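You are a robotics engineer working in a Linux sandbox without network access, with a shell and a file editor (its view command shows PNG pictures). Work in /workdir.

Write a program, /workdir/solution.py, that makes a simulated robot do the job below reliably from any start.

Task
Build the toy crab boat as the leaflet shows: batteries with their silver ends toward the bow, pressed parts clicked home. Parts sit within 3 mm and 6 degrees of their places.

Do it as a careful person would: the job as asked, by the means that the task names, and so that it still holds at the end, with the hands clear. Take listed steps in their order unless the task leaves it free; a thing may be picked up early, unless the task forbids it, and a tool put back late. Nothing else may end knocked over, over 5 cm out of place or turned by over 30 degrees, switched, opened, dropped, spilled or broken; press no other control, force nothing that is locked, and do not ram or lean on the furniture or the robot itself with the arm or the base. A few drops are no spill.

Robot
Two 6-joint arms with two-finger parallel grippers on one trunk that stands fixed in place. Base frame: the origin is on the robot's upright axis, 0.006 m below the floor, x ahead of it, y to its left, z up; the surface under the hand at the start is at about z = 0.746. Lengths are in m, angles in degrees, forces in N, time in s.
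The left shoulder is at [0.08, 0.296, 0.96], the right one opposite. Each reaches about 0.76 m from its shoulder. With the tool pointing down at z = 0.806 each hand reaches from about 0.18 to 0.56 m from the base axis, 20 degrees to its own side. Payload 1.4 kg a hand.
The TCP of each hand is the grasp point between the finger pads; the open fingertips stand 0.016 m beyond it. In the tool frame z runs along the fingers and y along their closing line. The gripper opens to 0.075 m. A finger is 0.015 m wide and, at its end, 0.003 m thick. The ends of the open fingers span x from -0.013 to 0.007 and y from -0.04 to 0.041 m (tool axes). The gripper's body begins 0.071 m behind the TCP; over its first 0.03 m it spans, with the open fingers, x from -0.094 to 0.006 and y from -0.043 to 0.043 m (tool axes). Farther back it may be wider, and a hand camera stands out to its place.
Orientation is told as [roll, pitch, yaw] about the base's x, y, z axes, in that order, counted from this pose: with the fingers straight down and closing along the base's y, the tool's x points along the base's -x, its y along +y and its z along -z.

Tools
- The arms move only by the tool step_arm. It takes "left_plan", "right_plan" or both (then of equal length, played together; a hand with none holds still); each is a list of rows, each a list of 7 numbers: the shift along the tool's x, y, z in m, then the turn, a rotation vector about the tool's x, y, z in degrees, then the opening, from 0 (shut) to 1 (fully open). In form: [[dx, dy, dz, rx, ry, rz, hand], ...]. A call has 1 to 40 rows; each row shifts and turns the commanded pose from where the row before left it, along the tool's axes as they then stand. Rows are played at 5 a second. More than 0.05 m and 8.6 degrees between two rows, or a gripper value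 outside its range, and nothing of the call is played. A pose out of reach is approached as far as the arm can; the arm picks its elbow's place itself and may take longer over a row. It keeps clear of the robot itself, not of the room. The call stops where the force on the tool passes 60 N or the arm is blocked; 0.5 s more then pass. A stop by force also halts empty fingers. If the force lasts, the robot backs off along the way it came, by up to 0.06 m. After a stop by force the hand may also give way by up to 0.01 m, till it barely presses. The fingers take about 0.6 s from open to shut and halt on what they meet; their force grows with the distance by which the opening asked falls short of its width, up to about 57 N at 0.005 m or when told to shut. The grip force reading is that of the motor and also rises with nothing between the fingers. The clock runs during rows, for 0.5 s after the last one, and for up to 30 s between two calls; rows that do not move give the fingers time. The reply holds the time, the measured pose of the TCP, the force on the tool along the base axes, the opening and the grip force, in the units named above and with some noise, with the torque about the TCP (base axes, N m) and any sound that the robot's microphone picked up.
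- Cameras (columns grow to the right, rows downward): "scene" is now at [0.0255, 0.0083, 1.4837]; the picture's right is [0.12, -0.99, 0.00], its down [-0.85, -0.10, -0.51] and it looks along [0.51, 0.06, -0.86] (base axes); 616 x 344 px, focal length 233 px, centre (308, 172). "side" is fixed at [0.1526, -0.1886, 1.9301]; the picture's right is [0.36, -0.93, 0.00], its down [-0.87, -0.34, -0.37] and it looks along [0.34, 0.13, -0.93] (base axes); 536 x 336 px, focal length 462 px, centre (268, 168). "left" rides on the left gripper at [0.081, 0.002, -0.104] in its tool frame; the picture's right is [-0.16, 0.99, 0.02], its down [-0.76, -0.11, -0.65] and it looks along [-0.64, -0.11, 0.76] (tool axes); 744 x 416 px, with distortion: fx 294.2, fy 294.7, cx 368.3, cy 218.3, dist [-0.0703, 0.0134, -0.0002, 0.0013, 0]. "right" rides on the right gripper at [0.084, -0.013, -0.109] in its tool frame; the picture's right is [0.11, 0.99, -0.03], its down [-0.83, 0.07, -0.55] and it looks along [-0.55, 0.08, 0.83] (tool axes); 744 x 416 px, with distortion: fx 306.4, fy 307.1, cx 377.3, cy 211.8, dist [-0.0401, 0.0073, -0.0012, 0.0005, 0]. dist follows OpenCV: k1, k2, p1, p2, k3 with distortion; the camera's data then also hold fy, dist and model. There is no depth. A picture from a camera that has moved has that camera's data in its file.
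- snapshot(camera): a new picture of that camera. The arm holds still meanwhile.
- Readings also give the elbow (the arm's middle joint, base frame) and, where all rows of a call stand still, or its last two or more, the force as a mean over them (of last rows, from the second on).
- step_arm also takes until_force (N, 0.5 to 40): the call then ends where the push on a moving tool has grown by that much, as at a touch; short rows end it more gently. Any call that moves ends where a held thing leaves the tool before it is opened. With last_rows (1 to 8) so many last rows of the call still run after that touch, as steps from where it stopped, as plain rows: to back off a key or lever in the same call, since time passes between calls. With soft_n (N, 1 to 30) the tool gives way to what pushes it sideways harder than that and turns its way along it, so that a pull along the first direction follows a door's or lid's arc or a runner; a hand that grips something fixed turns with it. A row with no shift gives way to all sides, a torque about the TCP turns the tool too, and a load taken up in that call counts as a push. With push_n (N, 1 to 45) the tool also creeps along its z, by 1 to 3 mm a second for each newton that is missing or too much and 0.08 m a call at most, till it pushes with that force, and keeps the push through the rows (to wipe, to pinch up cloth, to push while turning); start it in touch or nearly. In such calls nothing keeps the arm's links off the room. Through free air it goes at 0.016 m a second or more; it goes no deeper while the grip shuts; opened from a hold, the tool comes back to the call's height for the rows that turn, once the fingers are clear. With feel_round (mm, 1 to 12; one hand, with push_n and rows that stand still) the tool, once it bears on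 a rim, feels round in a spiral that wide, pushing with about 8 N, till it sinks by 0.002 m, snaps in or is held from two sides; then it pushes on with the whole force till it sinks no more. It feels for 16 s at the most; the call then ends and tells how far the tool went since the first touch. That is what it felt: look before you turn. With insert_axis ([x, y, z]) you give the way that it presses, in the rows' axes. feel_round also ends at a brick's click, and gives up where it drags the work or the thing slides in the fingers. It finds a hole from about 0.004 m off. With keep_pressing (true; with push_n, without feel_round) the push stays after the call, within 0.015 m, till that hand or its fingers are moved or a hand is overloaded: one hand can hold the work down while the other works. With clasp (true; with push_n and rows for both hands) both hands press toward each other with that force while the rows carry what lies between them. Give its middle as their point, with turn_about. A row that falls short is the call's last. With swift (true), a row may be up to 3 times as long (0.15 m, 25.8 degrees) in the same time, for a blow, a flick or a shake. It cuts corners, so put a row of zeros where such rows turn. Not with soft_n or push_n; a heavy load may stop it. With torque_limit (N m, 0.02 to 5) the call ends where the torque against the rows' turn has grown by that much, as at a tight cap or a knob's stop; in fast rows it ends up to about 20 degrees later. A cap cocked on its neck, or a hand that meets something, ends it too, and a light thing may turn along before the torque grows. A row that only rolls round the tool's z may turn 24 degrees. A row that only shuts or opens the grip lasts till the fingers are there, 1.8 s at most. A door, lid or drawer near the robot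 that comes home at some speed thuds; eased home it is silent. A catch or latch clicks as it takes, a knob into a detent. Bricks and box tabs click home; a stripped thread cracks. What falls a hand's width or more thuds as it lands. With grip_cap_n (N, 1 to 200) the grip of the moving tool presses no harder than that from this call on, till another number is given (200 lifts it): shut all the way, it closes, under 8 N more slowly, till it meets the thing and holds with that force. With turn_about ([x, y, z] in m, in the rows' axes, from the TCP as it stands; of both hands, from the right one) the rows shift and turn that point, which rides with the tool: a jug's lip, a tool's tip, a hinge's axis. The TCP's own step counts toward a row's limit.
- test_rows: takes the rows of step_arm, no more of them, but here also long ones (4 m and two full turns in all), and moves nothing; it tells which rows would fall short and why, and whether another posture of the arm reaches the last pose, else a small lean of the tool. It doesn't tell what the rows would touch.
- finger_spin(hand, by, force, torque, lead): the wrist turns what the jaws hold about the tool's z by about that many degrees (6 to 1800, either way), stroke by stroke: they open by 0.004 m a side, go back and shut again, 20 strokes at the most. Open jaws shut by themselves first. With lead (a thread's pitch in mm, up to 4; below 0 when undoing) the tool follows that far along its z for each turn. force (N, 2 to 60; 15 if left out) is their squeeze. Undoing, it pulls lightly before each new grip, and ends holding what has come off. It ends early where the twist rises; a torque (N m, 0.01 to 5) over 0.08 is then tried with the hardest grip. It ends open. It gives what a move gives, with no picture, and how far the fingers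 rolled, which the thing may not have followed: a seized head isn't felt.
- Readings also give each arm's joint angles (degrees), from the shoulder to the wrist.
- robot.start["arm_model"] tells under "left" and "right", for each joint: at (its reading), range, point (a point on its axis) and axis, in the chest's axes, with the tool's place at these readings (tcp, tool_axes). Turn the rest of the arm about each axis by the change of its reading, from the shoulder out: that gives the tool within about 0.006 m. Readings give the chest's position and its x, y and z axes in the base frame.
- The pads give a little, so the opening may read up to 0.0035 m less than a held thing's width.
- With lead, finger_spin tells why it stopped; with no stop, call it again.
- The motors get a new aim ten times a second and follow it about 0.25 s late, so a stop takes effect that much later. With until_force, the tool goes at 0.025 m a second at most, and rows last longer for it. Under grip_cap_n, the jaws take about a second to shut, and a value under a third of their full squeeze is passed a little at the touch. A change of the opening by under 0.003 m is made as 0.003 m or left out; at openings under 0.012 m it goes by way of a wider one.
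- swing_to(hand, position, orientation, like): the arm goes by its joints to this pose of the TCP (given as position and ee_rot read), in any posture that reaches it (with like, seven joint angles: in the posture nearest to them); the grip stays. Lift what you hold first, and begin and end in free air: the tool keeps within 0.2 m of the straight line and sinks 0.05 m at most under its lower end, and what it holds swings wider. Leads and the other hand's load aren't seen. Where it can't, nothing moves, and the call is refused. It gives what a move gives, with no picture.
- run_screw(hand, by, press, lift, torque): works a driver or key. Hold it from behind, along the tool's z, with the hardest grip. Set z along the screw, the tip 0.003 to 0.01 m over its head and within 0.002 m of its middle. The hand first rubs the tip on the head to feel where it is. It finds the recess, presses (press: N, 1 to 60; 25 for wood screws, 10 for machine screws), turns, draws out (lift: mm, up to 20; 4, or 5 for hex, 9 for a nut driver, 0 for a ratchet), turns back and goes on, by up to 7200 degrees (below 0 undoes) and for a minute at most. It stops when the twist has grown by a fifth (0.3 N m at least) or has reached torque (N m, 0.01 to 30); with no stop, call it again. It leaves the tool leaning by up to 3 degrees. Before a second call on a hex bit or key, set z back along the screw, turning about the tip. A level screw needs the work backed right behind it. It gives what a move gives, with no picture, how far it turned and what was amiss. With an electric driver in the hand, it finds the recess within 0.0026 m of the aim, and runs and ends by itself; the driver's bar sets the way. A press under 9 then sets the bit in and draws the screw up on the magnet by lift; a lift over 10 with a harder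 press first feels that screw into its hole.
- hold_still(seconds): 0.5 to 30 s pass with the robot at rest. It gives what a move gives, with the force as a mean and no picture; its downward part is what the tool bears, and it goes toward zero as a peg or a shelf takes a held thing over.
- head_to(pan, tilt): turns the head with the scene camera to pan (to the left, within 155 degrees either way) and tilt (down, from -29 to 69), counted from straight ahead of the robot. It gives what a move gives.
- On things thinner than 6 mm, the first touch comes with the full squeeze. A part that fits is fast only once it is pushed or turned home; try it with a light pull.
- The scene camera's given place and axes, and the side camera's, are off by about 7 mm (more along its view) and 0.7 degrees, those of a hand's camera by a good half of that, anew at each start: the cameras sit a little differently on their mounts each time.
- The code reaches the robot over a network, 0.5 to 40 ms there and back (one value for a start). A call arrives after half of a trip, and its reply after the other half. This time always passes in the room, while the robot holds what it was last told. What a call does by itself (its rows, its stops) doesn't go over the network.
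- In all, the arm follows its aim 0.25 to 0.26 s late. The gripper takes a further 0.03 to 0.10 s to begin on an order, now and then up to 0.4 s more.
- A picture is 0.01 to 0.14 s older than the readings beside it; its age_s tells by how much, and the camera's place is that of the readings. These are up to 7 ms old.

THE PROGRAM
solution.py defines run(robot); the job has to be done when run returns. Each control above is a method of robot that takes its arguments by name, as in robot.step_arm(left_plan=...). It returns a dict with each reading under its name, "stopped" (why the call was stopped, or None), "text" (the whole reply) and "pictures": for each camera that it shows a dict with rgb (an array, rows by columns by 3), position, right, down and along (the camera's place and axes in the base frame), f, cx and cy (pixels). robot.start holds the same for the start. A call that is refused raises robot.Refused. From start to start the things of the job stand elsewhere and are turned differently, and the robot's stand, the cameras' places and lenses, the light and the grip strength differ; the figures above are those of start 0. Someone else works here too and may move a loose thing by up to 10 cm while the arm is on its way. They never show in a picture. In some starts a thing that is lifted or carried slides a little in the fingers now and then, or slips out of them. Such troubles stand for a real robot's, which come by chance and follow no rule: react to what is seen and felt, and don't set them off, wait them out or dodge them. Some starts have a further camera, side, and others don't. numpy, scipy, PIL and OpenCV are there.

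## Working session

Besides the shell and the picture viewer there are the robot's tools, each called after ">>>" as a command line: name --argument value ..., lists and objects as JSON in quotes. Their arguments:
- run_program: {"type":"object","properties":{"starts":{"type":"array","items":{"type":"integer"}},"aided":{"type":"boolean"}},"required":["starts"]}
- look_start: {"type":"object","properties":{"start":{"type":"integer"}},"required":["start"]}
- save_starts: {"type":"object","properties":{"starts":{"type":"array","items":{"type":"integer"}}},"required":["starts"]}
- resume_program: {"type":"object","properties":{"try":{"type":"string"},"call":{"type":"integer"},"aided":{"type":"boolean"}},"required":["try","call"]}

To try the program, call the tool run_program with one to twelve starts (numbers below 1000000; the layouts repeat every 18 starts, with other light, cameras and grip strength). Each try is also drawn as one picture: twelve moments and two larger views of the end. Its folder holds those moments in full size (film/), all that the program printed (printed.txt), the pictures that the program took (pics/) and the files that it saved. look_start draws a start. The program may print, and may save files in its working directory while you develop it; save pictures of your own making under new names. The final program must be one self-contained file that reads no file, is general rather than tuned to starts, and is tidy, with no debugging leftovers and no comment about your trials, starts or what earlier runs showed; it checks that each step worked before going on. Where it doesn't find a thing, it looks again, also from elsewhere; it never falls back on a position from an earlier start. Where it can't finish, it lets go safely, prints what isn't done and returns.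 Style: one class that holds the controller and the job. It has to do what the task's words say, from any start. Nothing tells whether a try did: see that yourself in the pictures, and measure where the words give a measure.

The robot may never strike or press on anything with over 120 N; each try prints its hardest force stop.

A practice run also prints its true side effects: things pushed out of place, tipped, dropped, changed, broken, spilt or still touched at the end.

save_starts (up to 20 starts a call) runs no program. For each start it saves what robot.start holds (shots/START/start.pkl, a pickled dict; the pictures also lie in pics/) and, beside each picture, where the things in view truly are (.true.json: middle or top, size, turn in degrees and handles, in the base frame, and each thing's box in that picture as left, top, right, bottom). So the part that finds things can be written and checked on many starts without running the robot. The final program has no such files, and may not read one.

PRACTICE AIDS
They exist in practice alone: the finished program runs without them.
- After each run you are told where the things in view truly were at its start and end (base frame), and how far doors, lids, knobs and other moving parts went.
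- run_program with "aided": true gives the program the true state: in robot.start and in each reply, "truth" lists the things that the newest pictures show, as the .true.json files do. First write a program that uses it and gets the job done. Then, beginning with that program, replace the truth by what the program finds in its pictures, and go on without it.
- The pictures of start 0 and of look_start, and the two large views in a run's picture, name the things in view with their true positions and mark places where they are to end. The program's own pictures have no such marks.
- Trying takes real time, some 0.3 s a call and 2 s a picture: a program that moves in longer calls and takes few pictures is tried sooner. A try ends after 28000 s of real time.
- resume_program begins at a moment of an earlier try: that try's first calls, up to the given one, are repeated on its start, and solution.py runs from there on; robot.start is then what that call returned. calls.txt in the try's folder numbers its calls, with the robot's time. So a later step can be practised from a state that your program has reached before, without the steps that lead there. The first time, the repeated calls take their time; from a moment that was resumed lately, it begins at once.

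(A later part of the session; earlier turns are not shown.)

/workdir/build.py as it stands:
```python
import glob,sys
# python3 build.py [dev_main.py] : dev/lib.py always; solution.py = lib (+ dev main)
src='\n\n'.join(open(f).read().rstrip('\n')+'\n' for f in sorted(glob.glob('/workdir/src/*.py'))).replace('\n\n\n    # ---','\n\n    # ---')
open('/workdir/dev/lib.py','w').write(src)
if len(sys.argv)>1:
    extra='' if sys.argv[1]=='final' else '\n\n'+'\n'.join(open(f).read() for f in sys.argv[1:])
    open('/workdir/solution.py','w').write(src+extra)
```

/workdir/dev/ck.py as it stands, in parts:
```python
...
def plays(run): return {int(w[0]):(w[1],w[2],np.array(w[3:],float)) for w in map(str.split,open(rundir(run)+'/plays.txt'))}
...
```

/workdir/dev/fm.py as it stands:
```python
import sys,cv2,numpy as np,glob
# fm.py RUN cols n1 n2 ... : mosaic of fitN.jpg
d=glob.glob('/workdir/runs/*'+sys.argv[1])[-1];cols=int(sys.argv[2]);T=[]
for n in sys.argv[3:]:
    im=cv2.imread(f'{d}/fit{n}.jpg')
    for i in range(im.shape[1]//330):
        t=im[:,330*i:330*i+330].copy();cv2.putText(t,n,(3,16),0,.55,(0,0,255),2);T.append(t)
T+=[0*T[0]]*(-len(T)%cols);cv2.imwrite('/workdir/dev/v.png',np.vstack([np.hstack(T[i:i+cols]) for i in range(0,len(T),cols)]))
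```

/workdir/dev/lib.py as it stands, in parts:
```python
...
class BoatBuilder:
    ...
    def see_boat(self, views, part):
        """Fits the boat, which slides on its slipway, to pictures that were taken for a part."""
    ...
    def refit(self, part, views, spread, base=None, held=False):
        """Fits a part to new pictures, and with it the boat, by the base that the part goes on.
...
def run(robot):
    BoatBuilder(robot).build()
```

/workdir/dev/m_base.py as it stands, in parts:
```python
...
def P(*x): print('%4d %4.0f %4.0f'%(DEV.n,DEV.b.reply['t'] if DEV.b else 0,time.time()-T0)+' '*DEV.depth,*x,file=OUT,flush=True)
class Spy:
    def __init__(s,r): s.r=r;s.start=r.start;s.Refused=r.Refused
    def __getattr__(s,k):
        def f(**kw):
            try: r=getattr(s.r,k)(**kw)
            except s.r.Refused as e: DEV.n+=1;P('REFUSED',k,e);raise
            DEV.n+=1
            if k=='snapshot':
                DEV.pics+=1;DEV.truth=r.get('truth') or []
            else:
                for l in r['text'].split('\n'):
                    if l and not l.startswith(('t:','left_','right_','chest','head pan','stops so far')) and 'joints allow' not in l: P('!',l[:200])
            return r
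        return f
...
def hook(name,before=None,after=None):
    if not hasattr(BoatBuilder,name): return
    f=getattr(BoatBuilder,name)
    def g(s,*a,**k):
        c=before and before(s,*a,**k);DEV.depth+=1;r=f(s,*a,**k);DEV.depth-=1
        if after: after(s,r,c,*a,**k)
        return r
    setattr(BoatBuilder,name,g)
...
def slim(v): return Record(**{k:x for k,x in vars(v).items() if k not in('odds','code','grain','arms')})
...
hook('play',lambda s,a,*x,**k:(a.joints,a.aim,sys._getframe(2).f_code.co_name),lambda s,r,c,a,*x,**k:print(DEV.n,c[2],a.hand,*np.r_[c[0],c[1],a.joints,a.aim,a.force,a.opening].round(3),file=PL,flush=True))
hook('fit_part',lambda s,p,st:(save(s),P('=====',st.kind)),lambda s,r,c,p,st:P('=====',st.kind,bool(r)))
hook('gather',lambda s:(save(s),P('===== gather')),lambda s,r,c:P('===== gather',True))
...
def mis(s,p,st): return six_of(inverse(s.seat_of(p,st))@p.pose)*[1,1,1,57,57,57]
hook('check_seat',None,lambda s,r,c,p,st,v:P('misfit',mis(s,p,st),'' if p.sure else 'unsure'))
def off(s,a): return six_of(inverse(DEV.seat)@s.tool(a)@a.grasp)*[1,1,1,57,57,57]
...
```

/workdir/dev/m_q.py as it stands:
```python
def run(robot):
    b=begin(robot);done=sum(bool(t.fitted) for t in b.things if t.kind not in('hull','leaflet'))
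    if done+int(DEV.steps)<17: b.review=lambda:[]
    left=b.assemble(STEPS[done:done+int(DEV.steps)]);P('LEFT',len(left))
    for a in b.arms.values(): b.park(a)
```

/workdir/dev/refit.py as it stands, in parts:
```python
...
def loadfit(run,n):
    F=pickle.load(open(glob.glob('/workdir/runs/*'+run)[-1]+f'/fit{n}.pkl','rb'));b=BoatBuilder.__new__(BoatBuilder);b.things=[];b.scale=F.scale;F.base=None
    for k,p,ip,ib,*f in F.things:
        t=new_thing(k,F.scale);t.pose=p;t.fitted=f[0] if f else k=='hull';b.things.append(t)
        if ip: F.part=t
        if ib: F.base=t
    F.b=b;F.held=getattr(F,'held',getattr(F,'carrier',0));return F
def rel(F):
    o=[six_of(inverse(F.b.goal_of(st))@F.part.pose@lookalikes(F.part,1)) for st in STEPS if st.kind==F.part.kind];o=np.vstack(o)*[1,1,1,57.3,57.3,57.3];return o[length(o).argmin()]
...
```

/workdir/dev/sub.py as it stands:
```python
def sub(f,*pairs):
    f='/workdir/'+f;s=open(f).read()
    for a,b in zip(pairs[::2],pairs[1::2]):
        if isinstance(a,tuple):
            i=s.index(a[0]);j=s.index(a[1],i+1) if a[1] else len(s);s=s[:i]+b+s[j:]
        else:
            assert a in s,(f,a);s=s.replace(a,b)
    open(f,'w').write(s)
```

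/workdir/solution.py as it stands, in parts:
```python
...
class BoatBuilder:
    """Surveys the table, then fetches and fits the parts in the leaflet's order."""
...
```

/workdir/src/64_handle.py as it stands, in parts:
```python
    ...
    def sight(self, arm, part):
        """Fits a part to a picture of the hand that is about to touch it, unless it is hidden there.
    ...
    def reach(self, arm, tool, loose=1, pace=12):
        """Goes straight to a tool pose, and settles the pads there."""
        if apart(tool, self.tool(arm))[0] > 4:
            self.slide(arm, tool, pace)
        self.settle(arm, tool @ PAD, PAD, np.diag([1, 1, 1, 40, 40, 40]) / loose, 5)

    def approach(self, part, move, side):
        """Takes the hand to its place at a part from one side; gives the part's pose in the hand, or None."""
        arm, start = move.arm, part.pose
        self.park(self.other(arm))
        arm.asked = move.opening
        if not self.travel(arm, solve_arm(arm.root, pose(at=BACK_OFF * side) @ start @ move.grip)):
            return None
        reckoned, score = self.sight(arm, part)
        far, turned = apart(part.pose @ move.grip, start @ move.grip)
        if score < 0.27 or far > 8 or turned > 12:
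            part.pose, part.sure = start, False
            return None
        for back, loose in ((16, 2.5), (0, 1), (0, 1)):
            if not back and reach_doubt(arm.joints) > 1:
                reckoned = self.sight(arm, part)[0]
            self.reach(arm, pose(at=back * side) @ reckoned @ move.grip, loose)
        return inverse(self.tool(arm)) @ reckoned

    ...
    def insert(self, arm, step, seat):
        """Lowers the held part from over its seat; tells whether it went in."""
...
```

```bash
cd /workdir; python3 dev/fm.py 038_start18 2 1878 1890 1902 1914; dev/lg 038_start18 1878 1890 | head -14; python3 - <<'EOF'
import numpy as np
np.set_printoptions(precision=1,suppress=True,linewidth=200)
for l in open('runs/038_start18/plays.txt'):
    w=l.split()
    if 1856<int(w[0])<1889 and int(w[0])%2:
        x=np.array(w[3:],float);print(w[0],w[1][:4],w[2][0],'q',x[12:18],'left',x[18:24]-x[12:18],'F',x[24:27])
EOF
```

```text
1878 boat [-1 3.4 -0.1]
1878 refit [42 31] [322 392] mv [4.1 0.9 -0.3] 2.5 c [0.8 1.1 -0.7] [1.7 0 -0.6] [-3 -0.8 0.3]
1878 refit [42 31] [320 392] mv [4.5 0.7 -0.6] 2.6 c [0.5 1 -0.7] [1.9 0.2 -0.8] [-3.2 -1 0.3]
1878 refit [33 32] [324 387] mv [4.5 0.7 -0.6] 2.9 c [0.4 0.8 -0.7] [2 0.3 -0.8] [-3.3 -1.1 0.3]
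1888 settle 10 4.9
1890 refit [37 23] [317 362] mv [4.1 0.3 -0.4] 3.7 c [0.7 0.4 -0.9] [1.2 0.6 -0.4] [-2.4 -0.3 0.5]
1890 refit [37 23] [322 368] mv [1.2 0.4 -1] 1.6 c [0.5 0.2 -1.1] [1.4 0.8 -0.7] [-2.7 -0.6 0.5]
1857 glid r q [-25.   64.9  49.6  67.7  29.5  94.5] left [ 0.4  1.   1.2 -0.7  1.1 -0.5] F [ 0.4 -1.8  0.9]
1859 sett r q [-24.3  64.9  51.9  64.6  29.8  93.4] left [ 0.2  0.9  1.5 -0.6  1.2  0.7] F [ 3.7 -3.6  6.1]
1861 sett r q [-24.3  64.8  52.1  64.4  30.1  93.8] left [ 0.2  0.8  1.7 -1.   0.5  0.4] F [ 4.7 -3.   6.6]
1863 sett r q [-23.9  64.4  52.8  63.7  29.1  93.3] left [ 0.3  1.   1.3 -0.7  1.  -0.6] F [ 2.6 -3.4  7.4]
1865 sett r q [-23.9  63.5  54.5  62.3  29.2  93. ] left [ 0.2  1.1  1.1 -0.5  0.5 -0.3] F [ 1.8 -1.4  6.5]
1867 sett r q [-24.   62.9  55.8  61.1  29.2  92.7] left [ 0.2  1.1  1.  -0.3 -1.2  0.6] F [ 3.2 -0.8  5.7]
1869 set_ r q [-23.9  62.2  57.1  60.2  29.3  93.2] left [ 0.2  1.4  0.4  0.  -0.5  0.2] F [-2.5  0.8  2.6]
1875 glid l q [-22.   12.6 110.4   4.3 -11.  -53.9] left [-0.4  1.2  1.2 -1.5 -0.5 -0.4] F [0.2 1.1 2.1]
1879 sett r q [ 29.7  53.9  43.6  55.  -16.  -35.6] left [-0.2  2.1 -0.2  3.1  0.9  0.8] F [ 0.  -0.8  6. ]
1881 sett r q [ 29.8  54.1  43.   56.2 -16.5 -35.3] left [-0.3  2.2  0.3  2.1 -0.6  0.9] F [-4.2 -1.3  3.9]
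1883 sett r q [ 29.7  55.5  40.1  58.4 -16.4 -35.2] left [-0.1  2.2  0.5  1.8  1.6 -0.5] F [2.5 2.5 6.1]
1885 sett r q [ 29.8  56.4  38.4  59.4 -16.  -35.3] left [-0.2  1.8  1.7  1.2  1.6 -0.3] F [0.1 0.  4.8]
1887 sett r q [ 29.8  57.8  35.5  61.3 -16.  -35.4] left [-0.2  2.6 -0.3  2.4  1.4 -0.3] F [-2.1 -1.8  5.7]
```

View /workdir/dev/v.png

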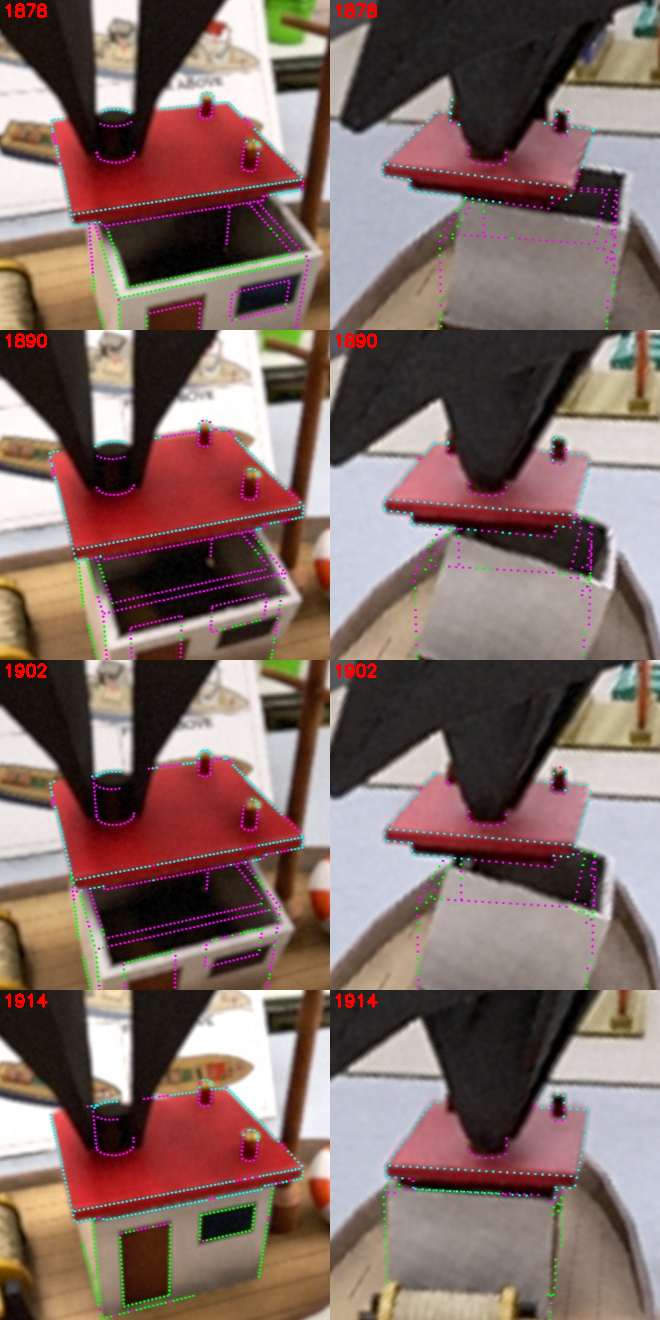

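```bash
cd /workdir; cat src/00_head.py | sed -n 1,104p; sed -n 1,75p src/20_camera.py; cat dev/bench.py | head -30
```

```text
"""Builds the toy crab boat as its leaflet shows.

Lengths are in millimetres and angles in degrees, except where the robot is spoken to.
A pose is a 4 x 4 matrix; most helpers also take stacks of poses.
"""
import itertools
import re
from types import SimpleNamespace as Record

import cv2
import numpy as np
from scipy import ndimage, sparse
from scipy.linalg import block_diag
from scipy.sparse.csgraph import connected_components
from scipy.spatial import ConvexHull, cKDTree
from scipy.spatial.transform import Rotation

X, Y, Z = np.eye(3)
AS_IT_IS = np.eye(4)[None]


# ---------------------------------------------------------------- poses

def pose(rot=np.eye(3), at=(0, 0, 0)):
    rot, at = np.asarray(rot, float), np.asarray(at, float)
    out = np.zeros(np.broadcast_shapes(rot.shape[:-2], at.shape[:-1]) + (4, 4))
    out[..., :3, :3], out[..., :3, 3], out[..., 3, 3] = rot, at, 1
    return out


def shift(x=0.0, y=0.0, z=0.0):
    return pose(at=np.stack(np.broadcast_arrays(x, y, z), -1))


def skew(v):
    out = np.zeros(np.shape(v)[:-1] + (3, 3))
    out[..., 0, 1], out[..., 0, 2], out[..., 1, 2] = -v[..., 2], v[..., 1], -v[..., 0]
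    return out - out.swapaxes(-1, -2)


def turn(axis, degrees):
    k, a = skew(np.asarray(axis, float)), np.radians(np.asarray(degrees, float))[..., None, None]
    return pose(np.eye(3) + np.sin(a) * k + (1 - np.cos(a)) * (k @ k))


def inverse(t):
    rot = t[..., :3, :3].swapaxes(-1, -2)
    return pose(rot, -(rot @ t[..., :3, 3:])[..., 0])


def carry(t, points):
    """Points (n x 3, or a single one) as each of the poses places them."""
    points = np.asarray(points, float)
    if points.ndim == 1:
        return t[..., :3, :3] @ points + t[..., :3, 3]
    return points @ t[..., :3, :3].swapaxes(-1, -2) + t[..., None, :3, 3]


def nudge(six):
    """The pose of a shift and a rotation vector (radians)."""
    six = np.asarray(six, float)
    return pose(Rotation.from_rotvec(six[..., 3:]).as_matrix(), six[..., :3])


def six_of(t):
    """The inverse of nudge."""
    spin = Rotation.from_matrix(t[..., :3, :3].reshape(-1, 3, 3)).as_rotvec()
    return np.concatenate([t[..., :3, 3], spin.reshape(t.shape[:-2] + (3,))], -1)


def length(v):
    return np.sqrt(np.einsum("...i,...i", v, v))


def unit(v):
    v = np.asarray(v, float)
    return v / np.maximum(length(v), 1e-12)[..., None]


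def dot(a, b):
    return np.einsum("...i,...i", a, b)


def angle(a, b):
    return np.degrees(np.arccos(np.clip(dot(unit(a), unit(b)), -1, 1)))


def apart(a, b):
    """Distance and angle between poses."""
    trace = np.einsum("...ij,...ij", a[..., :3, :3], b[..., :3, :3])
    return length(a[..., :3, 3] - b[..., :3, 3]), np.degrees(np.arccos(np.clip((trace - 1) / 2, -1, 1)))


def heading(v):
    return np.degrees(np.arctan2(v[..., 1], v[..., 0]))


def among(thing, group):
    return any(thing is one for one in group)


def pairs(a, b):
    """Every product of a pose of the first stack with one of the second."""
    return (np.reshape(a, (-1, 1, 4, 4)) @ np.reshape(b, (1, -1, 4, 4))).reshape(-1, 4, 4)
# ---------------------------------------------------------------- cameras

def camera_pose(picture):
    u, _, v = np.linalg.svd(np.stack([picture["right"], picture["down"], picture["along"]], 1))
    return pose(u @ v, 1000 * np.array(picture["position"]))


def new_view(picture):
    """A picture with its lens and the pose that the robot gives for it."""
    return Record(rgb=np.ascontiguousarray(picture["rgb"], np.uint8), pose=camera_pose(picture),
                  focal=np.array([picture["f"], picture.get("fy", picture["f"])], float),
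                  centre=np.array([picture["cx"], picture["cy"]], float) - 0.5,
                  dist=np.array(picture.get("dist", np.zeros(5)), float))


def to_pixels(view, local):
    """Where points, given in the camera's axes, show in its picture."""
    flat = np.clip(local[..., :2] / np.maximum(local[..., 2:], 1e-3), -3, 3)
    x, y = flat[..., 0], flat[..., 1]
    k1, k2, p1, p2, _ = view.dist
    r2 = x * x + y * y
    near = np.minimum(r2, 3.0)
    grow = 1 + near * (k1 + k2 * near)
    return np.stack([x * grow + 2 * p1 * x * y + p2 * (r2 + 2 * x * x),
                     y * grow + 2 * p2 * x * y + p1 * (r2 + 2 * y * y)], -1) * view.focal + view.centre


def to_rays(view, pixels):
    """Directions of pixels in the camera's axes, at a depth of one."""
    lens = np.array([[view.focal[0], 0, view.centre[0]], [0, view.focal[1], view.centre[1]], [0, 0, 1]])
    flat = cv2.undistortPointsIter(np.array(pixels, float).reshape(-1, 1, 2), lens, view.dist, None, None,
                                   (cv2.TERM_CRITERIA_COUNT, 12, 0)).reshape(-1, 2)
    return np.c_[flat, np.ones(len(flat))]


def in_picture(view, pixels, border=2):
    rows, columns = view.rgb.shape[:2]
    return ((pixels >= border) & (pixels <= (columns - 1 - border, rows - 1 - border))).all(-1)


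def sample(image, pixels):
    """The image's values between its pixels."""
    flat = np.reshape(pixels, (-1, 2))
    block = np.zeros((len(flat) // 256 + 1, 256, 2), np.float32)
    block.reshape(-1, 2)[:len(flat)] = flat
    out = cv2.remap(image, block, None, cv2.INTER_LINEAR, borderMode=cv2.BORDER_REPLICATE)
    return out.reshape((-1,) + image.shape[2:])[:len(flat)].reshape(pixels.shape[:-1] + image.shape[2:])


# ---------------------------------------------------------------- calibration

# The faults of an arm's readings, six numbers a row: the joints' offsets, their sag for each N m,
# their play, the camera's misplacement on its bracket, and the arm's on the trunk.
FAULT_MEAN = np.array([[0, 0, 0, 0, 0, 0], [0, .05, .03, .42, .95, .3], [-.18, -.07, -.045, -.08, -.045, -.08],
                       [0, 0, 0, 0, 0, 0], [0, 0, 0, 0, 0, 0]])
FAULT_SPREAD = np.array([[1.2, 1.2, .8, .8, 2.2, 2], [.01, .025, .04, .12, .3, .1], [.04, .03, .03, .03, .03, .03],
                         [2.5, 2.5, 5, .008, .008, .008], [1.5, 1.5, 1.5, .002, .002, .002]])
WRIST_PLAY = np.array([0, 0, 0, .07, .11, 0])


def lean_of(joints, aim):
    """To which side, from -1 to 1, the motors pull on their joints."""
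    return np.tanh((aim - joints) / 0.3)


def true_joints(joints, lean, faults):
    """Where the links stand when the motors read joints and lag their aim to the side given by lean."""
    torque = gravity_torque(arm_frames(np.eye(4), joints))
    return joints + faults[0] + faults[1] * torque + faults[2] * lean + WRIST_PLAY * np.tanh(torque / .03)


def finger_mask(views):
    """Leaves out what is dark in nearly all pictures of one hand's camera."""
    dark = np.percentile([view.rgb.max(2) for view in views], 80, axis=0) < 110
    return 1 - cv2.dilate(dark.astype(np.uint8), np.ones((13, 13)))
from refit import *
import copy
def cases(runs):
    out=[]
    for run in runs:
        last=None;x=0
        for l in open(f'/workdir/runs/{run}/log.txt'):
            w=l.split()
            if len(w)<4: continue
            if w[3]=='=====': k=w[4]
            if w[3]=='refit': last=w[0]
            if w[3]=='pick': x=0
            if w[3]=='inserted':
                x+=1
                if w[4]=='True' or x==3: out.append((run,last,k,w[4][0]))
    return out
def V0(F): return F.b.refit(F.part,F.views,F.spread,F.base,True)
def coarse(F,shifts,reaches=(20,12,6),k=1):
    b=F.b;boat=[t for t in b.others(F.part) if t.fitted];mv=F.views+boat+[F.part];p0=[t.pose for t in mv];res=[]
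    for s in shifts:
        for t,p in zip(mv,p0): t.pose=pose(at=s*boat[0].pose[:3,0]*among(t,boat))@p
        m=[([v],v.slack*k) for v in F.views];m[0][0].append(F.part)
        r=fit_edges(F.views,b.scene()+[TABLE],boat,m+[(boat,upright_spread(boat[0].pose,4,.3,.3,1))],reaches,lights=LIGHTS)
        res.append((r.scores@r.counts,[t.pose for t in mv]))
    for t,p in zip(mv,max(res,key=lambda x:x[0])[1]): t.pose=p
def V1(F): coarse(F,[0]);return V0(F)
def V2(F): coarse(F,[0],k=4);return V0(F)
def V3(F): coarse(F,[0,-7,7]);return V0(F)
def V4(F): coarse(F,[0],(32,20,12,6));return V0(F)
if __name__=='__main__':
```

```bash
cd /workdir/dev; cat refit.py | head -30; ls ../runs/038_start18/fit*.pkl | xargs -n1 basename | tr '\n' ' '
```

```text
from vis import *
import re
exec(re.search(r'def crop.*?return im\n',open('/workdir/dev/m_base.py').read(),re.S).group(0))
def loadfit(run,n):
    F=pickle.load(open(glob.glob('/workdir/runs/*'+run)[-1]+f'/fit{n}.pkl','rb'));b=BoatBuilder.__new__(BoatBuilder);b.things=[];b.scale=F.scale;F.base=None
    for k,p,ip,ib,*f in F.things:
        t=new_thing(k,F.scale);t.pose=p;t.fitted=f[0] if f else k=='hull';b.things.append(t)
        if ip: F.part=t
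        if ib: F.base=t
    F.b=b;F.held=getattr(F,'held',getattr(F,'carrier',0));return F
def rel(F):
    o=[six_of(inverse(F.b.goal_of(st))@F.part.pose@lookalikes(F.part,1)) for st in STEPS if st.kind==F.part.kind];o=np.vstack(o)*[1,1,1,57.3,57.3,57.3];return o[length(o).argmin()]
if __name__=='__main__':
    T=[]
    for n in sys.argv[2:]:
        F=loadfit(sys.argv[1],n);p0=[v.pose for v in F.views+[F.base] if v];t=time.time();r=F.b.refit(F.part,F.views,F.spread,F.base,F.held);m=carry(F.part.pose,F.part.mesh.middle*(1,1,.3))
        print(n,np.array(r.scores),r.counts,rel(F) if F.base else '',*[carry(v.pose@inverse(p),m)-m for v,p in zip(F.views+[F.base],p0)],'%.1fs'%(time.time()-t))
        T+=[crop(v,m,min(2*F.part.mesh.radius+40,110 if F.part.kind!='deck' else 400),330,r.lines) for v in F.views]
    mont(T,4,False,1,'/workdir/dev/v.png')
fit1828.pkl fit1845.pkl fit1856.pkl fit1878.pkl fit1890.pkl fit1902.pkl fit1914.pkl fit1920.pkl fit1939.pkl fit1960.pkl fit1972.pkl fit1984.pkl fit2004.pkl fit2007.pkl fit2010.pkl fit2022.pkl fit2026.pkl fit2047.pkl fit2058.pkl fit2075.pkl fit2080.pkl fit2096.pkl fit2100.pkl fit2119.pkl fit2124.pkl fit2141.pkl fit2145.pkl fit2164.pkl fit2172.pkl 
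```

```bash
cd /workdir/dev; cat > prof.py <<'EOF'
from refit import *
import cProfile,pstats
cv2.setNumThreads(1)
Fs=[loadfit('038_start18',n) for n in (1960,2047,2141)]
def go():
    for F in Fs:
        t=time.process_time();w=time.time();F.b.see_boat(F.views,F.part);t1=time.process_time()
        r=F.b.refit(F.part,F.views,F.spread,F.base,F.held);print(r.scores.round(3),rel(F).round(2),'%.2f %.2f wall %.2f'%(t1-t,time.process_time()-t1,time.time()-w))
np.set_printoptions(precision=3)
cProfile.run('go()','/tmp/p');import io
s=io.StringIO();pstats.Stats('/tmp/p',stream=s).sort_stats('tottime').print_stats(14);print('\n'.join(l[:130] for l in s.getvalue().split('\n')[6:] if l))
EOF
python3 prof.py; env | grep -i thread; python3 -c "
import numpy;numpy.show_config()" 2>/dev/null | grep -i -A3 '"blas"' | head
```

```text
[0.416 0.492] [-1.12  1.61 20.88 -0.35  0.09  0.76] 2.19 0.18 wall 2.38
[0.43 0.54] [-3.6  -0.76 18.76 -0.25  0.63  0.06] 1.56 0.12 wall 1.68
[0.628 0.634] [-3.21 -3.56 26.4   0.1   0.07 -0.18] 2.52 0.14 wall 2.65
   ncalls  tottime  percall  cumtime  percall filename:lineno(function)
      864    2.445    0.003    3.388    0.004 /workdir/dev/lib.py:796(cast)
    34547    0.456    0.000    0.456    0.000 {built-in method numpy._core._multiarray_umath.c_einsum}
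     1098    0.440    0.000    0.746    0.001 /workdir/dev/lib.py:788(paint_distance)
      549    0.282    0.001    1.656    0.003 /workdir/dev/lib.py:855(edge_candidates)
     4707    0.208    0.000    0.266    0.000 /workdir/dev/lib.py:235(to_pixels)
      864    0.175    0.000    3.929    0.005 /workdir/dev/lib.py:825(visible_edges)
     8782    0.168    0.000    0.168    0.000 {method 'argmax' of 'numpy.ndarray' objects}
      549    0.158    0.000    0.192    0.000 /workdir/dev/lib.py:781(tint)
       12    0.130    0.011    6.708    0.559 /workdir/dev/lib.py:888(fit_edges)
     1647    0.094    0.000    0.094    0.000 {remap}
    28677    0.088    0.000    0.088    0.000 {method 'reduce' of 'numpy.ufunc' objects}
    "blas": {
      "name": "scipy-openblas",
      "found": true,
      "version": "0.3.30",
```

```bash
cd /workdir; head -3 dev/vis.py | cut -c1-200; python3 - <<'EOF'
import collections
for run,ref in (('034_start18',0),('033_start14',0)):
    L=[l.split() for l in open(f'runs/{run}/calls.txt') if l[0].isdigit()]
    C=collections.Counter();N=collections.Counter()
    for a,b in zip(L,L[1:]):
        k=a[3][:4]+'>'+b[3][:4];C[k]+=float(b[1])-float(a[1]);N[k]+=1
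    print(run,L[-1][:2],*['%s %d/%d'%(k,v,N[k]) for k,v in C.most_common(9)])
    print(collections.Counter(l.split()[1] for l in open(f'runs/{run}/plays.txt')))
EOF
tail -1 runs/034_start18/log.txt | cut -c1-40; tail -1 runs/033_start14/log.txt | cut -c1-40; dev/tm 034; dev/tm 033
```

```text
from data import *
import lib,copy
KIND={'boat hull':'hull','parts board':'rack','ballast bar':'ballast','boat motor':'motor','battery':'battery','boat rudder':'rudder','boat deck':'deck','toy creel':'creel','winch drum':'drum','fish h
034_start18 ['2049', '3456.6'] step>step 1705/1089 snap>step 1386/283 swin>step 189/62 step>swin 163/226 swin>swin 6/9 snap>snap 1/96 step>snap 0/119 swin>snap 0/164
Counter({'settle': 841, 'glide': 355, 'push': 79, 'bow': 61, 'set_fingers': 51, 'survey': 34})
033_start14 ['1770', '2548.4'] step>step 2051/1313 snap>step 477/170 swin>step 6/2 step>snap 6/170 snap>snap 2/111 swin>swin 2/2 step>swin 0/1
Counter({'settle': 938, 'glide': 270, 'push': 151, 'bow': 74, 'set_fingers': 48})
2053 3449 3696 LEFT 4
1769 2542 3672 LEFT 0
034_start34 refit2 717/306 settle 688/69 search 574/29 ! 489/139 refit 401/61 pressed 342/18 inserted 311/50 boat 254/21 explored 181/1
034_start20 search 1057/32 refit2 402/109 settle 245/22 refit 190/25 explored 171/1 picked 102/17 inserted 94/14 ! 81/5 pick 80/17
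034_start18 settle 964/82 search 816/38 refit2 720/261 refit 337/86 inserted 206/37 explored 190/1 picked 135/24 pick 109/24 ! 77/19
033_start14 settle 1490/84 refit2 801/327 inserted 353/45 pressed 334/20 refit 230/38 picked 187/25 ! 173/8 pick 63/25 search 39/4
033_start16 settle 1352/119 refit2 1060/391 pressed 539/28 search 457/30 refit 433/81 inserted 412/59 picked 222/32 ! 198/17 pick 158/32
033_start2 settle 1572/65 refit2 944/547 refit 627/70 search 264/13 picked 221/32 pressed 217/12 inserted 212/25 pick 169/32 ! 77/5
```

```bash
cd /workdir; cat > /tmp/e3.py <<'EOF'
import sys;sys.path.insert(0,'/workdir/dev')
from sub import sub
sub('src/64_handle.py','''                reckoned = self.sight(arm, part)[0]
''','''                closer, score = self.sight(arm, part)
                reckoned = closer if 0.27 < score < 1 else reckoned
''','np.diag([1, 1, 1, 40, 40, 40])','np.diag([1, 1, 0.6, 40, 40, 40])')
sub('dev/m_base.py',"DEV.n+=1;P('REFUSED'","P('REFUSED'","lambda s,r,c,p,st,v:P('misfit'","lambda s,r,c,p,st,*v:P('misfit'",
"        def f(**kw):\n","        def f(**kw):\n            if DEV.n>DEV.cap and not any(a.held for a in DEV.b.arms.values()) and sys._getframe(3).f_code.co_name=='look_at': raise Skip\n",
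"class Spy:","DEV.cap=1e9\nclass Skip(Exception): pass\nclass Spy:",
"hook('fit_part',","""def capped(f):
    def g(s,p,st):
        DEV.cap=DEV.n+450
        try: r=f(s,p,st)
        except Skip: r=False
        DEV.cap=1e9;r or P('SKIPPED');return r or st.kind not in('deck','wheelhouse','roof') and not any(a.held for a in s.arms.values())
    return g
BoatBuilder.fit_part=capped(BoatBuilder.fit_part)
hook('search',lambda s,p,v,m,re:re==120 and setattr(DEV,'cap',min(DEV.cap,DEV.n+12)))
hook('inspect',None,lambda s,r,c,p,pl:p.sure or pickle.dump(([slim(v) for v in r],p.kind,pl),open('insp%d.pkl'%DEV.n,'wb')))
hook('fit_part',""")
EOF
python3 /tmp/e3.py; python3 build.py dev/m_base.py dev/m_q.py; python3 -m py_compile solution.py; mkdir -p /tmp/x_start0; cd /tmp/x_start0; python3 -c "import runpy;runpy.run_path('/workdir/solution.py');print('ok')"; df -h /workdir | tail -1
```

```text
ok
/dev/vda        252G   13G   69G  16% /
```

>>> run_program --starts '[20,27,29]' --aided true

```text
start 20: the program crashed; ended at 691 s after 429 calls; force stops 0; side effects: boat deck is still touched; picture: runs/040_start20/film.png
truly, at the start (base frame, m): ballast bar middle [0.374, 0.302, 0.754], turned 81.0 degrees; toy creel middle [0.426, -0.222, 0.759], turned 179.0 degrees; toy creel middle [0.238, 0.522, 0.759], turned 175.0 degrees; fish hatch middle [0.251, 0.455, 0.756], turned 2.0 degrees; winch drum middle [0.671, 0.237, 0.757], turned 111.0 degrees; wheelhouse middle [0.698, -0.142, 0.767], turned 168.0 degrees; smoke stack middle [0.545, -0.23, 0.764], turned 75.0 degrees; boat mast middle [0.321, 0.37, 0.815], turned 116.0 degrees; life ring middle [0.434, -0.353, 0.751], turned -46.0 degrees; boat rudder middle [0.596, 0.446, 0.767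], turned -50.0 degrees; battery middle [0.312, 0.29, 0.753], turned 94.0 degrees; battery middle [0.416, 0.539, 0.753], turned -176.0 degrees; boat motor middle [0.443, 0.304, 0.755], turned -165.0 degrees; boat deck middle [0.37, 0.049, 0.758], turned -73.0 degrees; cabin roof middle [0.356, 0.439, 0.758], turned 177.0 degrees; red side light middle [0.611, -0.259, 0.752], turned -91.0 degrees
truly, at the end (base frame, m): ballast bar middle [0.579, 0.009, 0.781], turned -76.0 degrees; toy creel middle [0.426, -0.222, 0.759], turned 179.0 degrees; toy creel middle [0.238, 0.522, 0.759], turned 175.0 degrees; fish hatch middle [0.251, 0.455, 0.756], turned 2.0 degrees; winch drum middle [0.579, 0.375, 0.757], turned 74.0 degrees; wheelhouse middle [0.698, -0.142, 0.767], turned 168.0 degrees; smoke stack middle [0.545, -0.23, 0.764], turned 75.0 degrees; boat mast middle [0.321, 0.37, 0.815], turned 116.0 degrees; life ring middle [0.434, -0.353, 0.751], turned -46.0 degrees; boat rudder middle [0.514, 0.274, 0.792], turned -78.0 degrees; battery middle [0.548, 0.134, 0.785], turned -77.0 degrees; battery middle [0.563, 0.073, 0.785], turned -75.0 degrees; boat motor middle [0.533, 0.197, 0.783], turned -77.0 degrees; boat deck middle [0.566, 0.065, 0.838], turned -76.0 degrees; cabin roof middle [0.356, 0.439, 0.758], turned 177.0 degrees; boat hull middle [0.563, 0.075, 0.796], turned -76.0 degrees
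Traceback (most recent call last):
  File "solution.py", line 2775, in run
    left=b.assemble(STEPS[done:done+int(DEV.steps)]);P('LEFT',len(left))
  File "solution.py", line 2647, in assemble
    if not self.fit_part(max(spare, key=lambda thing: thing.sure), step):
           ~~~~~~~~~~~~~^^^^^^^^^^^^^^^^^^^^^^^^^^^^^^^^^^^^^^^^^^^^^^^^
  File "solution.py", line 2703, in g
    c=before and before(s,*a,**k);DEV.depth+=1;r=f(s,*a,**k);DEV.depth-=1
                                                 ~^^^^^^^^^^
  File "solution.py", line 2725, in g
    try: r=f(s,p,st)
           ~^^^^^^^^
  File "solution.py", line 2614, in fit_part
    if not self.advance(part, step):
           ~~~~~~~~~~~~^^^^^^^^^^^^
  File "solution.py", line 2560, in advance
    self.seat(part, step, move) if move is direct else self.set_down(arm, move.goal)
    ~~~~~~~~~^^^^^^^^^^^^^^^^^^
  File "solution.py", line 2395, in seat
    if not self.thread(arm, step, goal):
           ~~~~~~~~~~~^^^^^^^^^^^^^^^^^
  File "solution.py", line 2384, in thread
    if self.insert(arm, step, seat):
       ~~~~~~~~~~~^^^^^^^^^^^^^^^^^
  File "solution.py", line 2703, in g
    c=before and before(s,*a,**k);DEV.depth+=1;r=f(s,*a,**k);DEV.depth-=1
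                                                 ~^^^^^^^^^^
  File "solution.py", line 2326, in insert
    return self.twist_in(arm, seat) or self.clicks > 0
           ~~~~~~~~~~~~~^^^^^^^^^^^
  File "solution.py", line 2318, in twist_in
    self.push(arm, seat[:3, 3], -2 * Z, aim + np.outer([*np.linspace(last, twist, 4), twist], wrist))
    ~~~~~~~~~^^^^^^^^^^^^^^^^^^^^^^^^^^^^^^^^^^^^^^^^^^^^^^^^^^^^^^^^^^^^^^^^^^^^^^^^^^^^^^^^^^^^^^^^
  File "solution.py", line 2704, in g
    if after: after(s,r,c,*a,**k)
              ~~~~~^^^^^^^^^^^^^^
  File "solution.py", line 2753, in <lambda>
    hook('push',None,lambda s,r,c,a,pt,f,*x:DEV.z.append(round(-f[-1][2])))
                                                                ~~~~~^^^
IndexError: invalid index to scalar variable.

start 27: the program ran to its end; ended at 2463 s after 1381 calls; force stops 0; side effects: none; picture: runs/040_start27/film.png
truly, at the start (base frame, m): ballast bar middle [0.412, 0.297, 0.756], turned 87.0 degrees; toy creel middle [0.351, 0.238, 0.761], turned 150.0 degrees; toy creel middle [0.378, 0.457, 0.761], turned -57.0 degrees; fish hatch middle [0.476, 0.332, 0.758], turned 126.0 degrees; winch drum middle [0.75, 0.405, 0.759], turned -154.0 degrees; wheelhouse middle [0.49, -0.36, 0.769], turned -23.0 degrees; smoke stack middle [0.402, -0.277, 0.766], turned -1.0 degrees; boat mast middle [0.704, 0.185, 0.816], turned 18.0 degrees; life ring middle [0.427, -0.09, 0.753], turned 8.0 degrees; boat rudder middle [0.519, 0.243, 0.753], turned -53.0 degrees; battery middle [0.703, 0.322, 0.755], turned -73.0 degrees; battery middle [0.315, 0.335, 0.755], turned -21.0 degrees; boat motor middle [0.763, 0.16, 0.757], turned -111.0 degrees; boat deck middle [0.342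, -0.014, 0.76], turned -94.0 degrees; cabin roof middle [0.624, -0.42, 0.76], turned -37.0 degrees; red side light middle [0.502, -0.432, 0.754], turned -86.0 degrees
truly, at the end (base frame, m): ballast bar middle [0.52, -0.118, 0.783], turned 86.0 degrees; toy creel middle [0.53, 0.082, 0.84], turned -93.0 degrees; toy creel middle [0.528, 0.04, 0.837], turned 87.0 degrees; fish hatch middle [0.526, -0.003, 0.835], turned 87.0 degrees; winch drum middle [0.824, 0.536, 0.759], turned -109.0 degrees; wheelhouse middle [0.521, -0.106, 0.846], turned -93.0 degrees; smoke stack middle [0.521, -0.09, 0.891], turned 71.0 degrees; boat mast middle [0.518, -0.155, 0.892], turned 88.0 degrees; life ring middle [0.516, -0.185, 0.829], turned -13.0 degrees; boat rudder middle [0.534, 0.151, 0.793], turned -91.0 degrees; battery middle [0.523, -0.052, 0.786], turned -92.0 degrees; battery middle [0.527, 0.009, 0.786], turned -92.0 degrees; boat deck middle [0.523, -0.058, 0.832], turned -93.0 degrees; cabin roof middle [0.521, -0.106, 0.873], turned -93.0 degrees; red side light middle [0.538, -0.127, 0.881], turned 47.0 degrees; green side light middle [0.502, -0.126, 0.882], turned 36.0 degrees

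start 29: the program ran to its end; ended at 2059 s after 1148 calls; force stops 0; side effects: none; picture: runs/040_start29/film.png
truly, at the start (base frame, m): ballast bar middle [0.447, -0.079, 0.752], turned -120.0 degrees; toy creel middle [0.606, -0.711, 0.757], turned 161.0 degrees; toy creel middle [0.615, 0.183, 0.757], turned -12.0 degrees; fish hatch middle [0.404, 0.028, 0.754], turned -40.0 degrees; winch drum middle [0.771, 0.062, 0.755], turned 23.0 degrees; wheelhouse middle [0.456, 0.211, 0.765], turned 102.0 degrees; smoke stack middle [0.222, -0.521, 0.761], turned -68.0 degrees; boat mast middle [0.669, -0.059, 0.808], turned -75.0 degrees; life ring middle [0.257, -0.668, 0.749], turned -117.0 degrees; boat rudder middle [0.52, 0.082, 0.765], turned 83.0 degrees; battery middle [0.462, -0.019, 0.751], turned 160.0 degrees; battery middle [0.735, -0.127, 0.751], turned -103.0 degrees; boat motor middle [0.346, 0.098, 0.753], turned -168.0 degrees; boat deck middle [0.296, -0.298, 0.756], turned -108.0 degrees; cabin roof middle [0.528, -0.432, 0.756], turned 110.0 degrees; red side light middle [0.26, -0.524, 0.751], turned 85.0 degrees
truly, at the end (base frame, m): ballast bar middle [0.433, -0.366, 0.777], turned -104.0 degrees; toy creel middle [0.477, -0.187, 0.827], turned -104.0 degrees; toy creel middle [0.468, -0.224, 0.827], turned -104.0 degrees; fish hatch middle [0.458, -0.262, 0.826], turned 76.0 degrees; winch drum middle [0.449, -0.3, 0.83], turned -104.0 degrees; wheelhouse middle [0.436, -0.355, 0.835], turned -103.0 degrees; smoke stack middle [0.439, -0.34, 0.876], turned 84.0 degrees; boat mast middle [0.425, -0.399, 0.878], turned -103.0 degrees; life ring middle [0.417, -0.426, 0.82], turned 17.0 degrees; boat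 rudder middle [0.492, -0.124, 0.786], turned -103.0 degrees; battery middle [0.461, -0.251, 0.78], turned -104.0 degrees; battery middle [0.447, -0.307, 0.78], turned -105.0 degrees; boat motor middle [0.475, -0.194, 0.778], turned -104.0 degrees; boat deck middle [0.446, -0.312, 0.823], turned -104.0 degrees; cabin roof middle [0.436, -0.355, 0.86], turned -103.0 degrees; red side light middle [0.448, -0.377, 0.868], turned 19.0 degrees
```

```bash
cd /workdir; dev/sm 040 | cut -c1-700
```

```text
## 040_start20
 70:explored True 1.040 []
70 ballast: <70L c17 w25> x x x x in m[0.3 0.2 0.2 -0.2 0.4 0.1] 
147 motor: <147L c14 w25> in !snap PT[18] m[0 0 0 0 0 0.] 
198 battery: <198L c13 w14> in !snap PT[3] m[0 0 0 0 0 0.] 
239 battery: <239L c12 w14> <258L c14 w14> in !snap PT[12] m[0 0 0 0 0 0.] 
293 rudder: <293L c10 w4> in m[1 0.7 -0.7 0.1 -1.6 -1.3] 
332 gather: <332L c14 w18> 
359 deck: <359L c10 w48> 385:boat [0 0 0.] 409:boat [0 0 0.] x end 427 687 743
## 040_start27
 70:explored True 1.028 []
70 ballast: <70L c12 w55> <89R c12 w24> in m[-0.2 0 0.2 -0.2 -0.1 -0.3] 
136 motor: locT <144L c29 w7> locT 171:RAKE motor left c-21 [-45 54.] [762.1 155.2 -0.5] up[0 -0 1. s14 s50 s14 locT 206:RAKE motor left c-17 [-70 0.] [761.6 154.4 -0.3] up[0 -0 1.] s14 s50 s14 locT <240L c15 w31> s14 locT <272L c14 w24> 286:slid True 3 [5.1 5.6] in PF[18] m[3.1 -0.2 2.8 -1 -10.1 -1.4] <314L c16 w24> in PF[18] m[2.5 0.1 3.2 -2 -9.3 -0.2] <360L c18 w24> in !snap PT[3] m[0 0 0 0 0 0.] 
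398 battery: <398L c15 w14> 422:slid True 3 [6 2.7] in !snap PT[12] m[0 0 0 0 0 0.] 
450 battery: <450L c20 w50> <477L c17 w14> in !snap PT[7] m[0 0 0 0 0 0.] 
523 rudder: <523L c15 w24> <539L c29 w44> 556:LOST nopick s14 locT <565L c15 w24> <581L c16 w24> <597L c30 w44> <624L c8 w4> in m[0.6 0.2 -0.5 0 -1.4 1.2] 
660 gather: 
660 deck: <660R c10 w48> in !snap PT[7] 717:boat [0 0 0.] m[0 0 0 0 0 0.] 
717 creel: <717L c11 w39> x x in m[0.4 -0.5 -0.2 -0.4 -0.4 -0.5] 
786 creel: <786L c11 w39> x PF[3] in m[0.2 -0.1 1.2 -0.3 -0 -0.1] 
826 drum: <826L c10 w40> 835:LOST nopick s14 s50 s140 s14 locT s14 locT s14 locT 875:SKIPPED 
875 hatch: <875L c11 w12> x x in m[-0.2 -0.5 0.6 -0.2 0 -0.4] 
946 ring: <946R c14 w36> in m[-0.2 0.6 -0.2 -0 -0.2 0.3] 
991 mast: <991R c11 w7> x x in m[0.2 0.1 0.1 0.2 0.3 4.1] 1063:swivel m[-0.4 -0.3 0.6 -0.3 0.1 1] 
1085 wheelhouse: <1085R c11 w3> in m[-0 -0.2 -0.1 0 0.4 0.2] 
1131 roof: <1131R c13 w12> in !snap PT[18] m[0 0 0 0 0 0.] 
1173 red light: <1173R c14 w13> <1194L c23 w13> in !snap PT[7] m[0 0 0 0 0 0.] 
1243 green light: <1243R c23 w13> x x in !snap PT[7] m[0 0 0 0 0 0.] 
1308 stack: <1308R c9 w22> x x x in m[0.5 0.1 0.5 0.3 -0 -0] 
 m[0 0 -0.1 0.2 -1.2 1.6]
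1371 rudder: 
 m[-0.4 -0.2 0.1 0.2 -0.1 0.7]
1379 mast: 
 1379:LEFT 0 end 1379 2455 2635
## 040_start29
 70:explored True 0.951 []
70 ballast: <70R c11 w22> in m[-0.5 -0.3 0.5 0.1 -0.6 0.3] 
103 motor: <103R c13 w22> in !snap PT[18] m[0 0 0 0 0 0.] 
146 battery: <146R c13 w13> in !snap PT[3] m[0 0 0 0 0 0.] 
178 battery: <178R c13 w15> 198:slid True 22 [3.1 4.6] s14 locT <210R c13 w13> in !snap PT[7] m[0 0 0 0 0 0.] 
248 rudder: <248L c8 w3> <270R c9 w3> x in m[0.6 -0.2 -0.2 -0 -1.4 -0.1] 
309 gather: 
309 deck: <309R c9 w44> in !snap PT[34] 356:boat [0 0 0.] m[0 0 0 0 0 0.] 
356 creel: <356L c9 w37> 368:slid True 2 [4.5 2.2] <374R c9 w37> in m[-0.9 0.1 -0.4 -0 -0 0.2] 
407 creel: <407R c17 w37> <432R c10 w37> x x x x x x x x x x x x x x x in m[-0.1 -0 -0.1 0 -0 0] 
615 drum: 615:RAKE drum left c-20 [-45 54.] [763.5 50.2 9.9] up[-0 -0 1.]  s14 locT 635:RAKE drum left c-13 [-12 69.] [750.1 59.6 10.2] up[0 -0 1.]  s14 s50 s14 locT 669:RAKE drum left c-12 [0 70.] [751.8 61.3 11] up[0 0 1.] hd163 s14 s50 s14 locT 703:RAKE drum left c-14 [-61 -35.] [742.1 76.2 11.8] up[0.3 0 0. s14 s50 s14 locT <730L c20 w38> s14 locT <762R c11 w17> PF[3] in m[0.1 0.1 0.4 0.4 0 -0.3] 
802 hatch: <802R c10 w11> in m[-0 0.1 0.2 0.2 0.2 -0.5] 
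834 ring: <834R c13 w33> in m[-1 0.5 -0.3 0.2 0.2 -0] 
865 mast: <865R c14 w6> x in m[-0 0 0.3 0.1 0.2 0.4] 
909 wheelhouse: <909L c7 w48> <931R c9 w48> in m[-0.2 -0.2 0.1 -0.3 -0.2 -0.1] 
970 roof: <970R c11 w11> in !snap PT[18] m[0 0 0 0 0 0.] 
1011 red light: <1011R c26 w12> in !snap PT[7] m[0 0 0 0 0 0.] 
1054 green light: <1054R c27 w12> in !snap PT[7] m[0 0 0 0 0 0.] 
1103 stack: <1103R c9 w20> in m[-0.2 0.5 0.4 -0.4 -0.1 0.3] 
 m[-0 0 0 0.2 -1 0.4]
1140 rudder: 
 m[0 0.1 0.2 0.1 0.1 1.4]
1146 mast: 
 1146:LEFT 0 end 1146 2051 2199
```

```bash
cd /workdir; dev/l1 040_start27 786 875 | cut -c1-150; dev/l1 040_start29 432 615 | grep -v "^[0-9]* settle [0-9]* 0\." | cut -c1-130 | head -48; python3 dev/fm.py 040_start29 2 $(ls runs/040_start29/fit*.jpg | sed 's/.*fit//;s/.jpg//' | sort -n | awk '$1>455 && $1<616' | tail -5)
```

```text
786 refit [71 66] [287 995] mv [-0.3 -0.2 0] 0.5 c [0.2 0.4 0.4] [0.4 -0.4 0] [0.2 0.2 0.2]
786 misfit [0.4 -0.5 -0.2 -0.4 -0.4 -0.5]
786 ===== creel True
786 ===== creel
786 pick creel [352.5 237.5 -0.3] up[-0 -0 1] hd150 left c11 w39 op55 tilt 15>15 to[532.1 81.6 77.5]
791 refit [68] [169] mv [-1.1 0.4 0.1] 0.2 c
795 picked True op 39.4 34.5
802 refit [56 67] [221 955] mv [0.1 0.8 1.3] 1.5 c [-0.2 -0.1 0.1] [0.3 0.2 -0] [-0.2 -0.1 0.3]
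806 refit [45 66] [222 905] mv [0.3 1.8 -1.1] 3.1 c [-0.2 -0.1 -0.2] [0.4 0.2 -0] [-0.1 -0 0.2]
813 inserted False [1.1 1.1 6.3 -0.9 0.1 -0.2] entry 5.6
820 pressed False [3] op 39.4
820 inserted True [1.7 -0.8 2.9 -1.4 -1.1 -0.4] entry 5.6
826 refit [57 71] [228 1016] mv [-0.2 -0.1 0.8] 0.3 c [-0.1 0.2 -0.5] [0.2 0.1 -0.7] [-0.1 0.1 -0.4]
826 misfit [0.2 -0.1 1.2 -0.3 -0 -0.1]
826 ===== creel True
826 ===== drum
826 pick drum [751.5 405.1 11] up[0 -0 1] hd25 left c10 w40 S op58 tilt 54>54 to[365.7 -157.9 11.1]
831 refit [54] [117] mv [-1.1 0.1 0.1] 0.4 c
835 LOST
838 picked False op 64.7 0.0
844 search 14 2 None
847 search 50 3 None
856 search 140 6 0.39
862 search 14 2 0.53
862 locate True [823.7 535.7 11.1] up[-0.4 -0 0.9] hd-109
869 search 14 2 0.53
869 locate True [824.7 535.1 11.6] up[-0.4 0 0.9] hd-109
875 search 14 2 0.46
875 locate True [823.9 535.3 11.7] up[-0.4 0 0.9] hd-109
875 SKIPPED
875 ===== drum True
875 ===== hatch
875 pick hatch [476.2 331.7 1.1] up[-0 0 1] hd-54 left c11 w12 op28 tilt 30>30 to[528.3 -3.4 76.9]
432 pick creel [338.9 77.3 0] up[-0 -0 1] hd-116 right c10 w37 op53 tilt 10>10 to[465.6 -194.3 71.2]
435 refit [69] [197] mv [-1.2 -0.7 0] 0.2 c
442 picked True op 36.0 33.4
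449 refit [53 62] [301 823] mv [-0 -0.5 -0.1] 1.7 c [0 0.1 0] [0.2 -0.1 -0] [0.2 0 -0.1]
452 refit [51 62] [295 817] mv [-0.1 -0.2 -0] 0.9 c [-0 0.1 -0.1] [0.2 -0.2 -0] [0.1 0.1 0]
459 settle 7 1.4
461 inserted False [-0.4 -0 4.7 -0.8 -1.2 0.7] entry 5.1
466 inserted False [0.6 -0.1 4.5 -0.8 -1.5 -0.1] entry 5.1
474 settle 7 1.3
476 inserted False [-0.7 0.4 5.1 -0.8 -1 0.7] entry 5.1
483 inserted False [-0.5 1.7 5.2 -0.5 -1.1 0.4] entry 5.1
490 settle 6 1.1
492 inserted False [-0.6 -1.2 4.2 -1.1 -1.2 0.1] entry 5.1
495 refit [48 61] [299 836] mv [-0.1 -0.2 0.1] 1.1 c [-0 0.1 -0.1] [0.3 -0 -0.1] [0.1 -0 -0.1]
501 inserted False [-0 -0.3 4.8 -1.4 -0.5 0.4] entry 5.1
508 settle 6 1.2
510 inserted False [1 1 4.5 -1.1 -0.8 0.5] entry 5.1
517 inserted False [-1.6 -0.6 4.9 -1.5 -0.1 -0.2] entry 5.1
524 inserted False [-1.2 1.1 4.6 -1.2 -0.3 0] entry 5.1
530 inserted False [0.8 -1.7 3.8 -1.7 -0.8 -0.3] entry 5.1
535 refit [59 59] [224 803] mv [0 -0.2 -0.4] 1.2 c [-0 -0.1 -0.1] [0.1 0.3 0.1] [0 -0.2 0]
545 settle 10 1.8
547 inserted False [0.1 -0.5 4.1 -2.5 -0.6 1.2] entry 5.1
558 settle 10 1.8
560 inserted False [1.8 0.5 4.7 -2.5 -1.2 0.2] entry 5.1
571 settle 10 1.8
573 inserted False [-2.5 -0.1 4.8 -2.6 -0.9 0.9] entry 5.1
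584 settle 10 1.7
586 inserted False [0.1 2.1 4.7 -2.3 -2 -0.5] entry 5.1
597 settle 10 3.6
599 inserted False [-1.4 -1 4 -2.4 -1.3 0.3] entry 5.1
602 refit [56 60] [214 811] mv [0.2 -0.4 -0.4] 0.4 c [0.1 -0.2 -0.2] [0 0.7 0.2] [0.1 -0.3 -0.1]
608 settle 6 1.2
609 inserted True [0.3 -0.5 -0.2 -1.7 -1.9 -0.1] entry 5.1
615 refit [67 64] [191 941] mv [0 0 -0.1] 0.1 c [0 -0.1 -0.1] [-0.1 0.2 0.1] [0 -0.1 0.1]
615 misfit [-0.1 -0 -0.1 0 -0 0]
615 ===== creel True
615 ===== drum
615 RAKE drum left c-20 [-45 54] [763.5 50.2 9.9] up[-0 -0 1] hd-158
```

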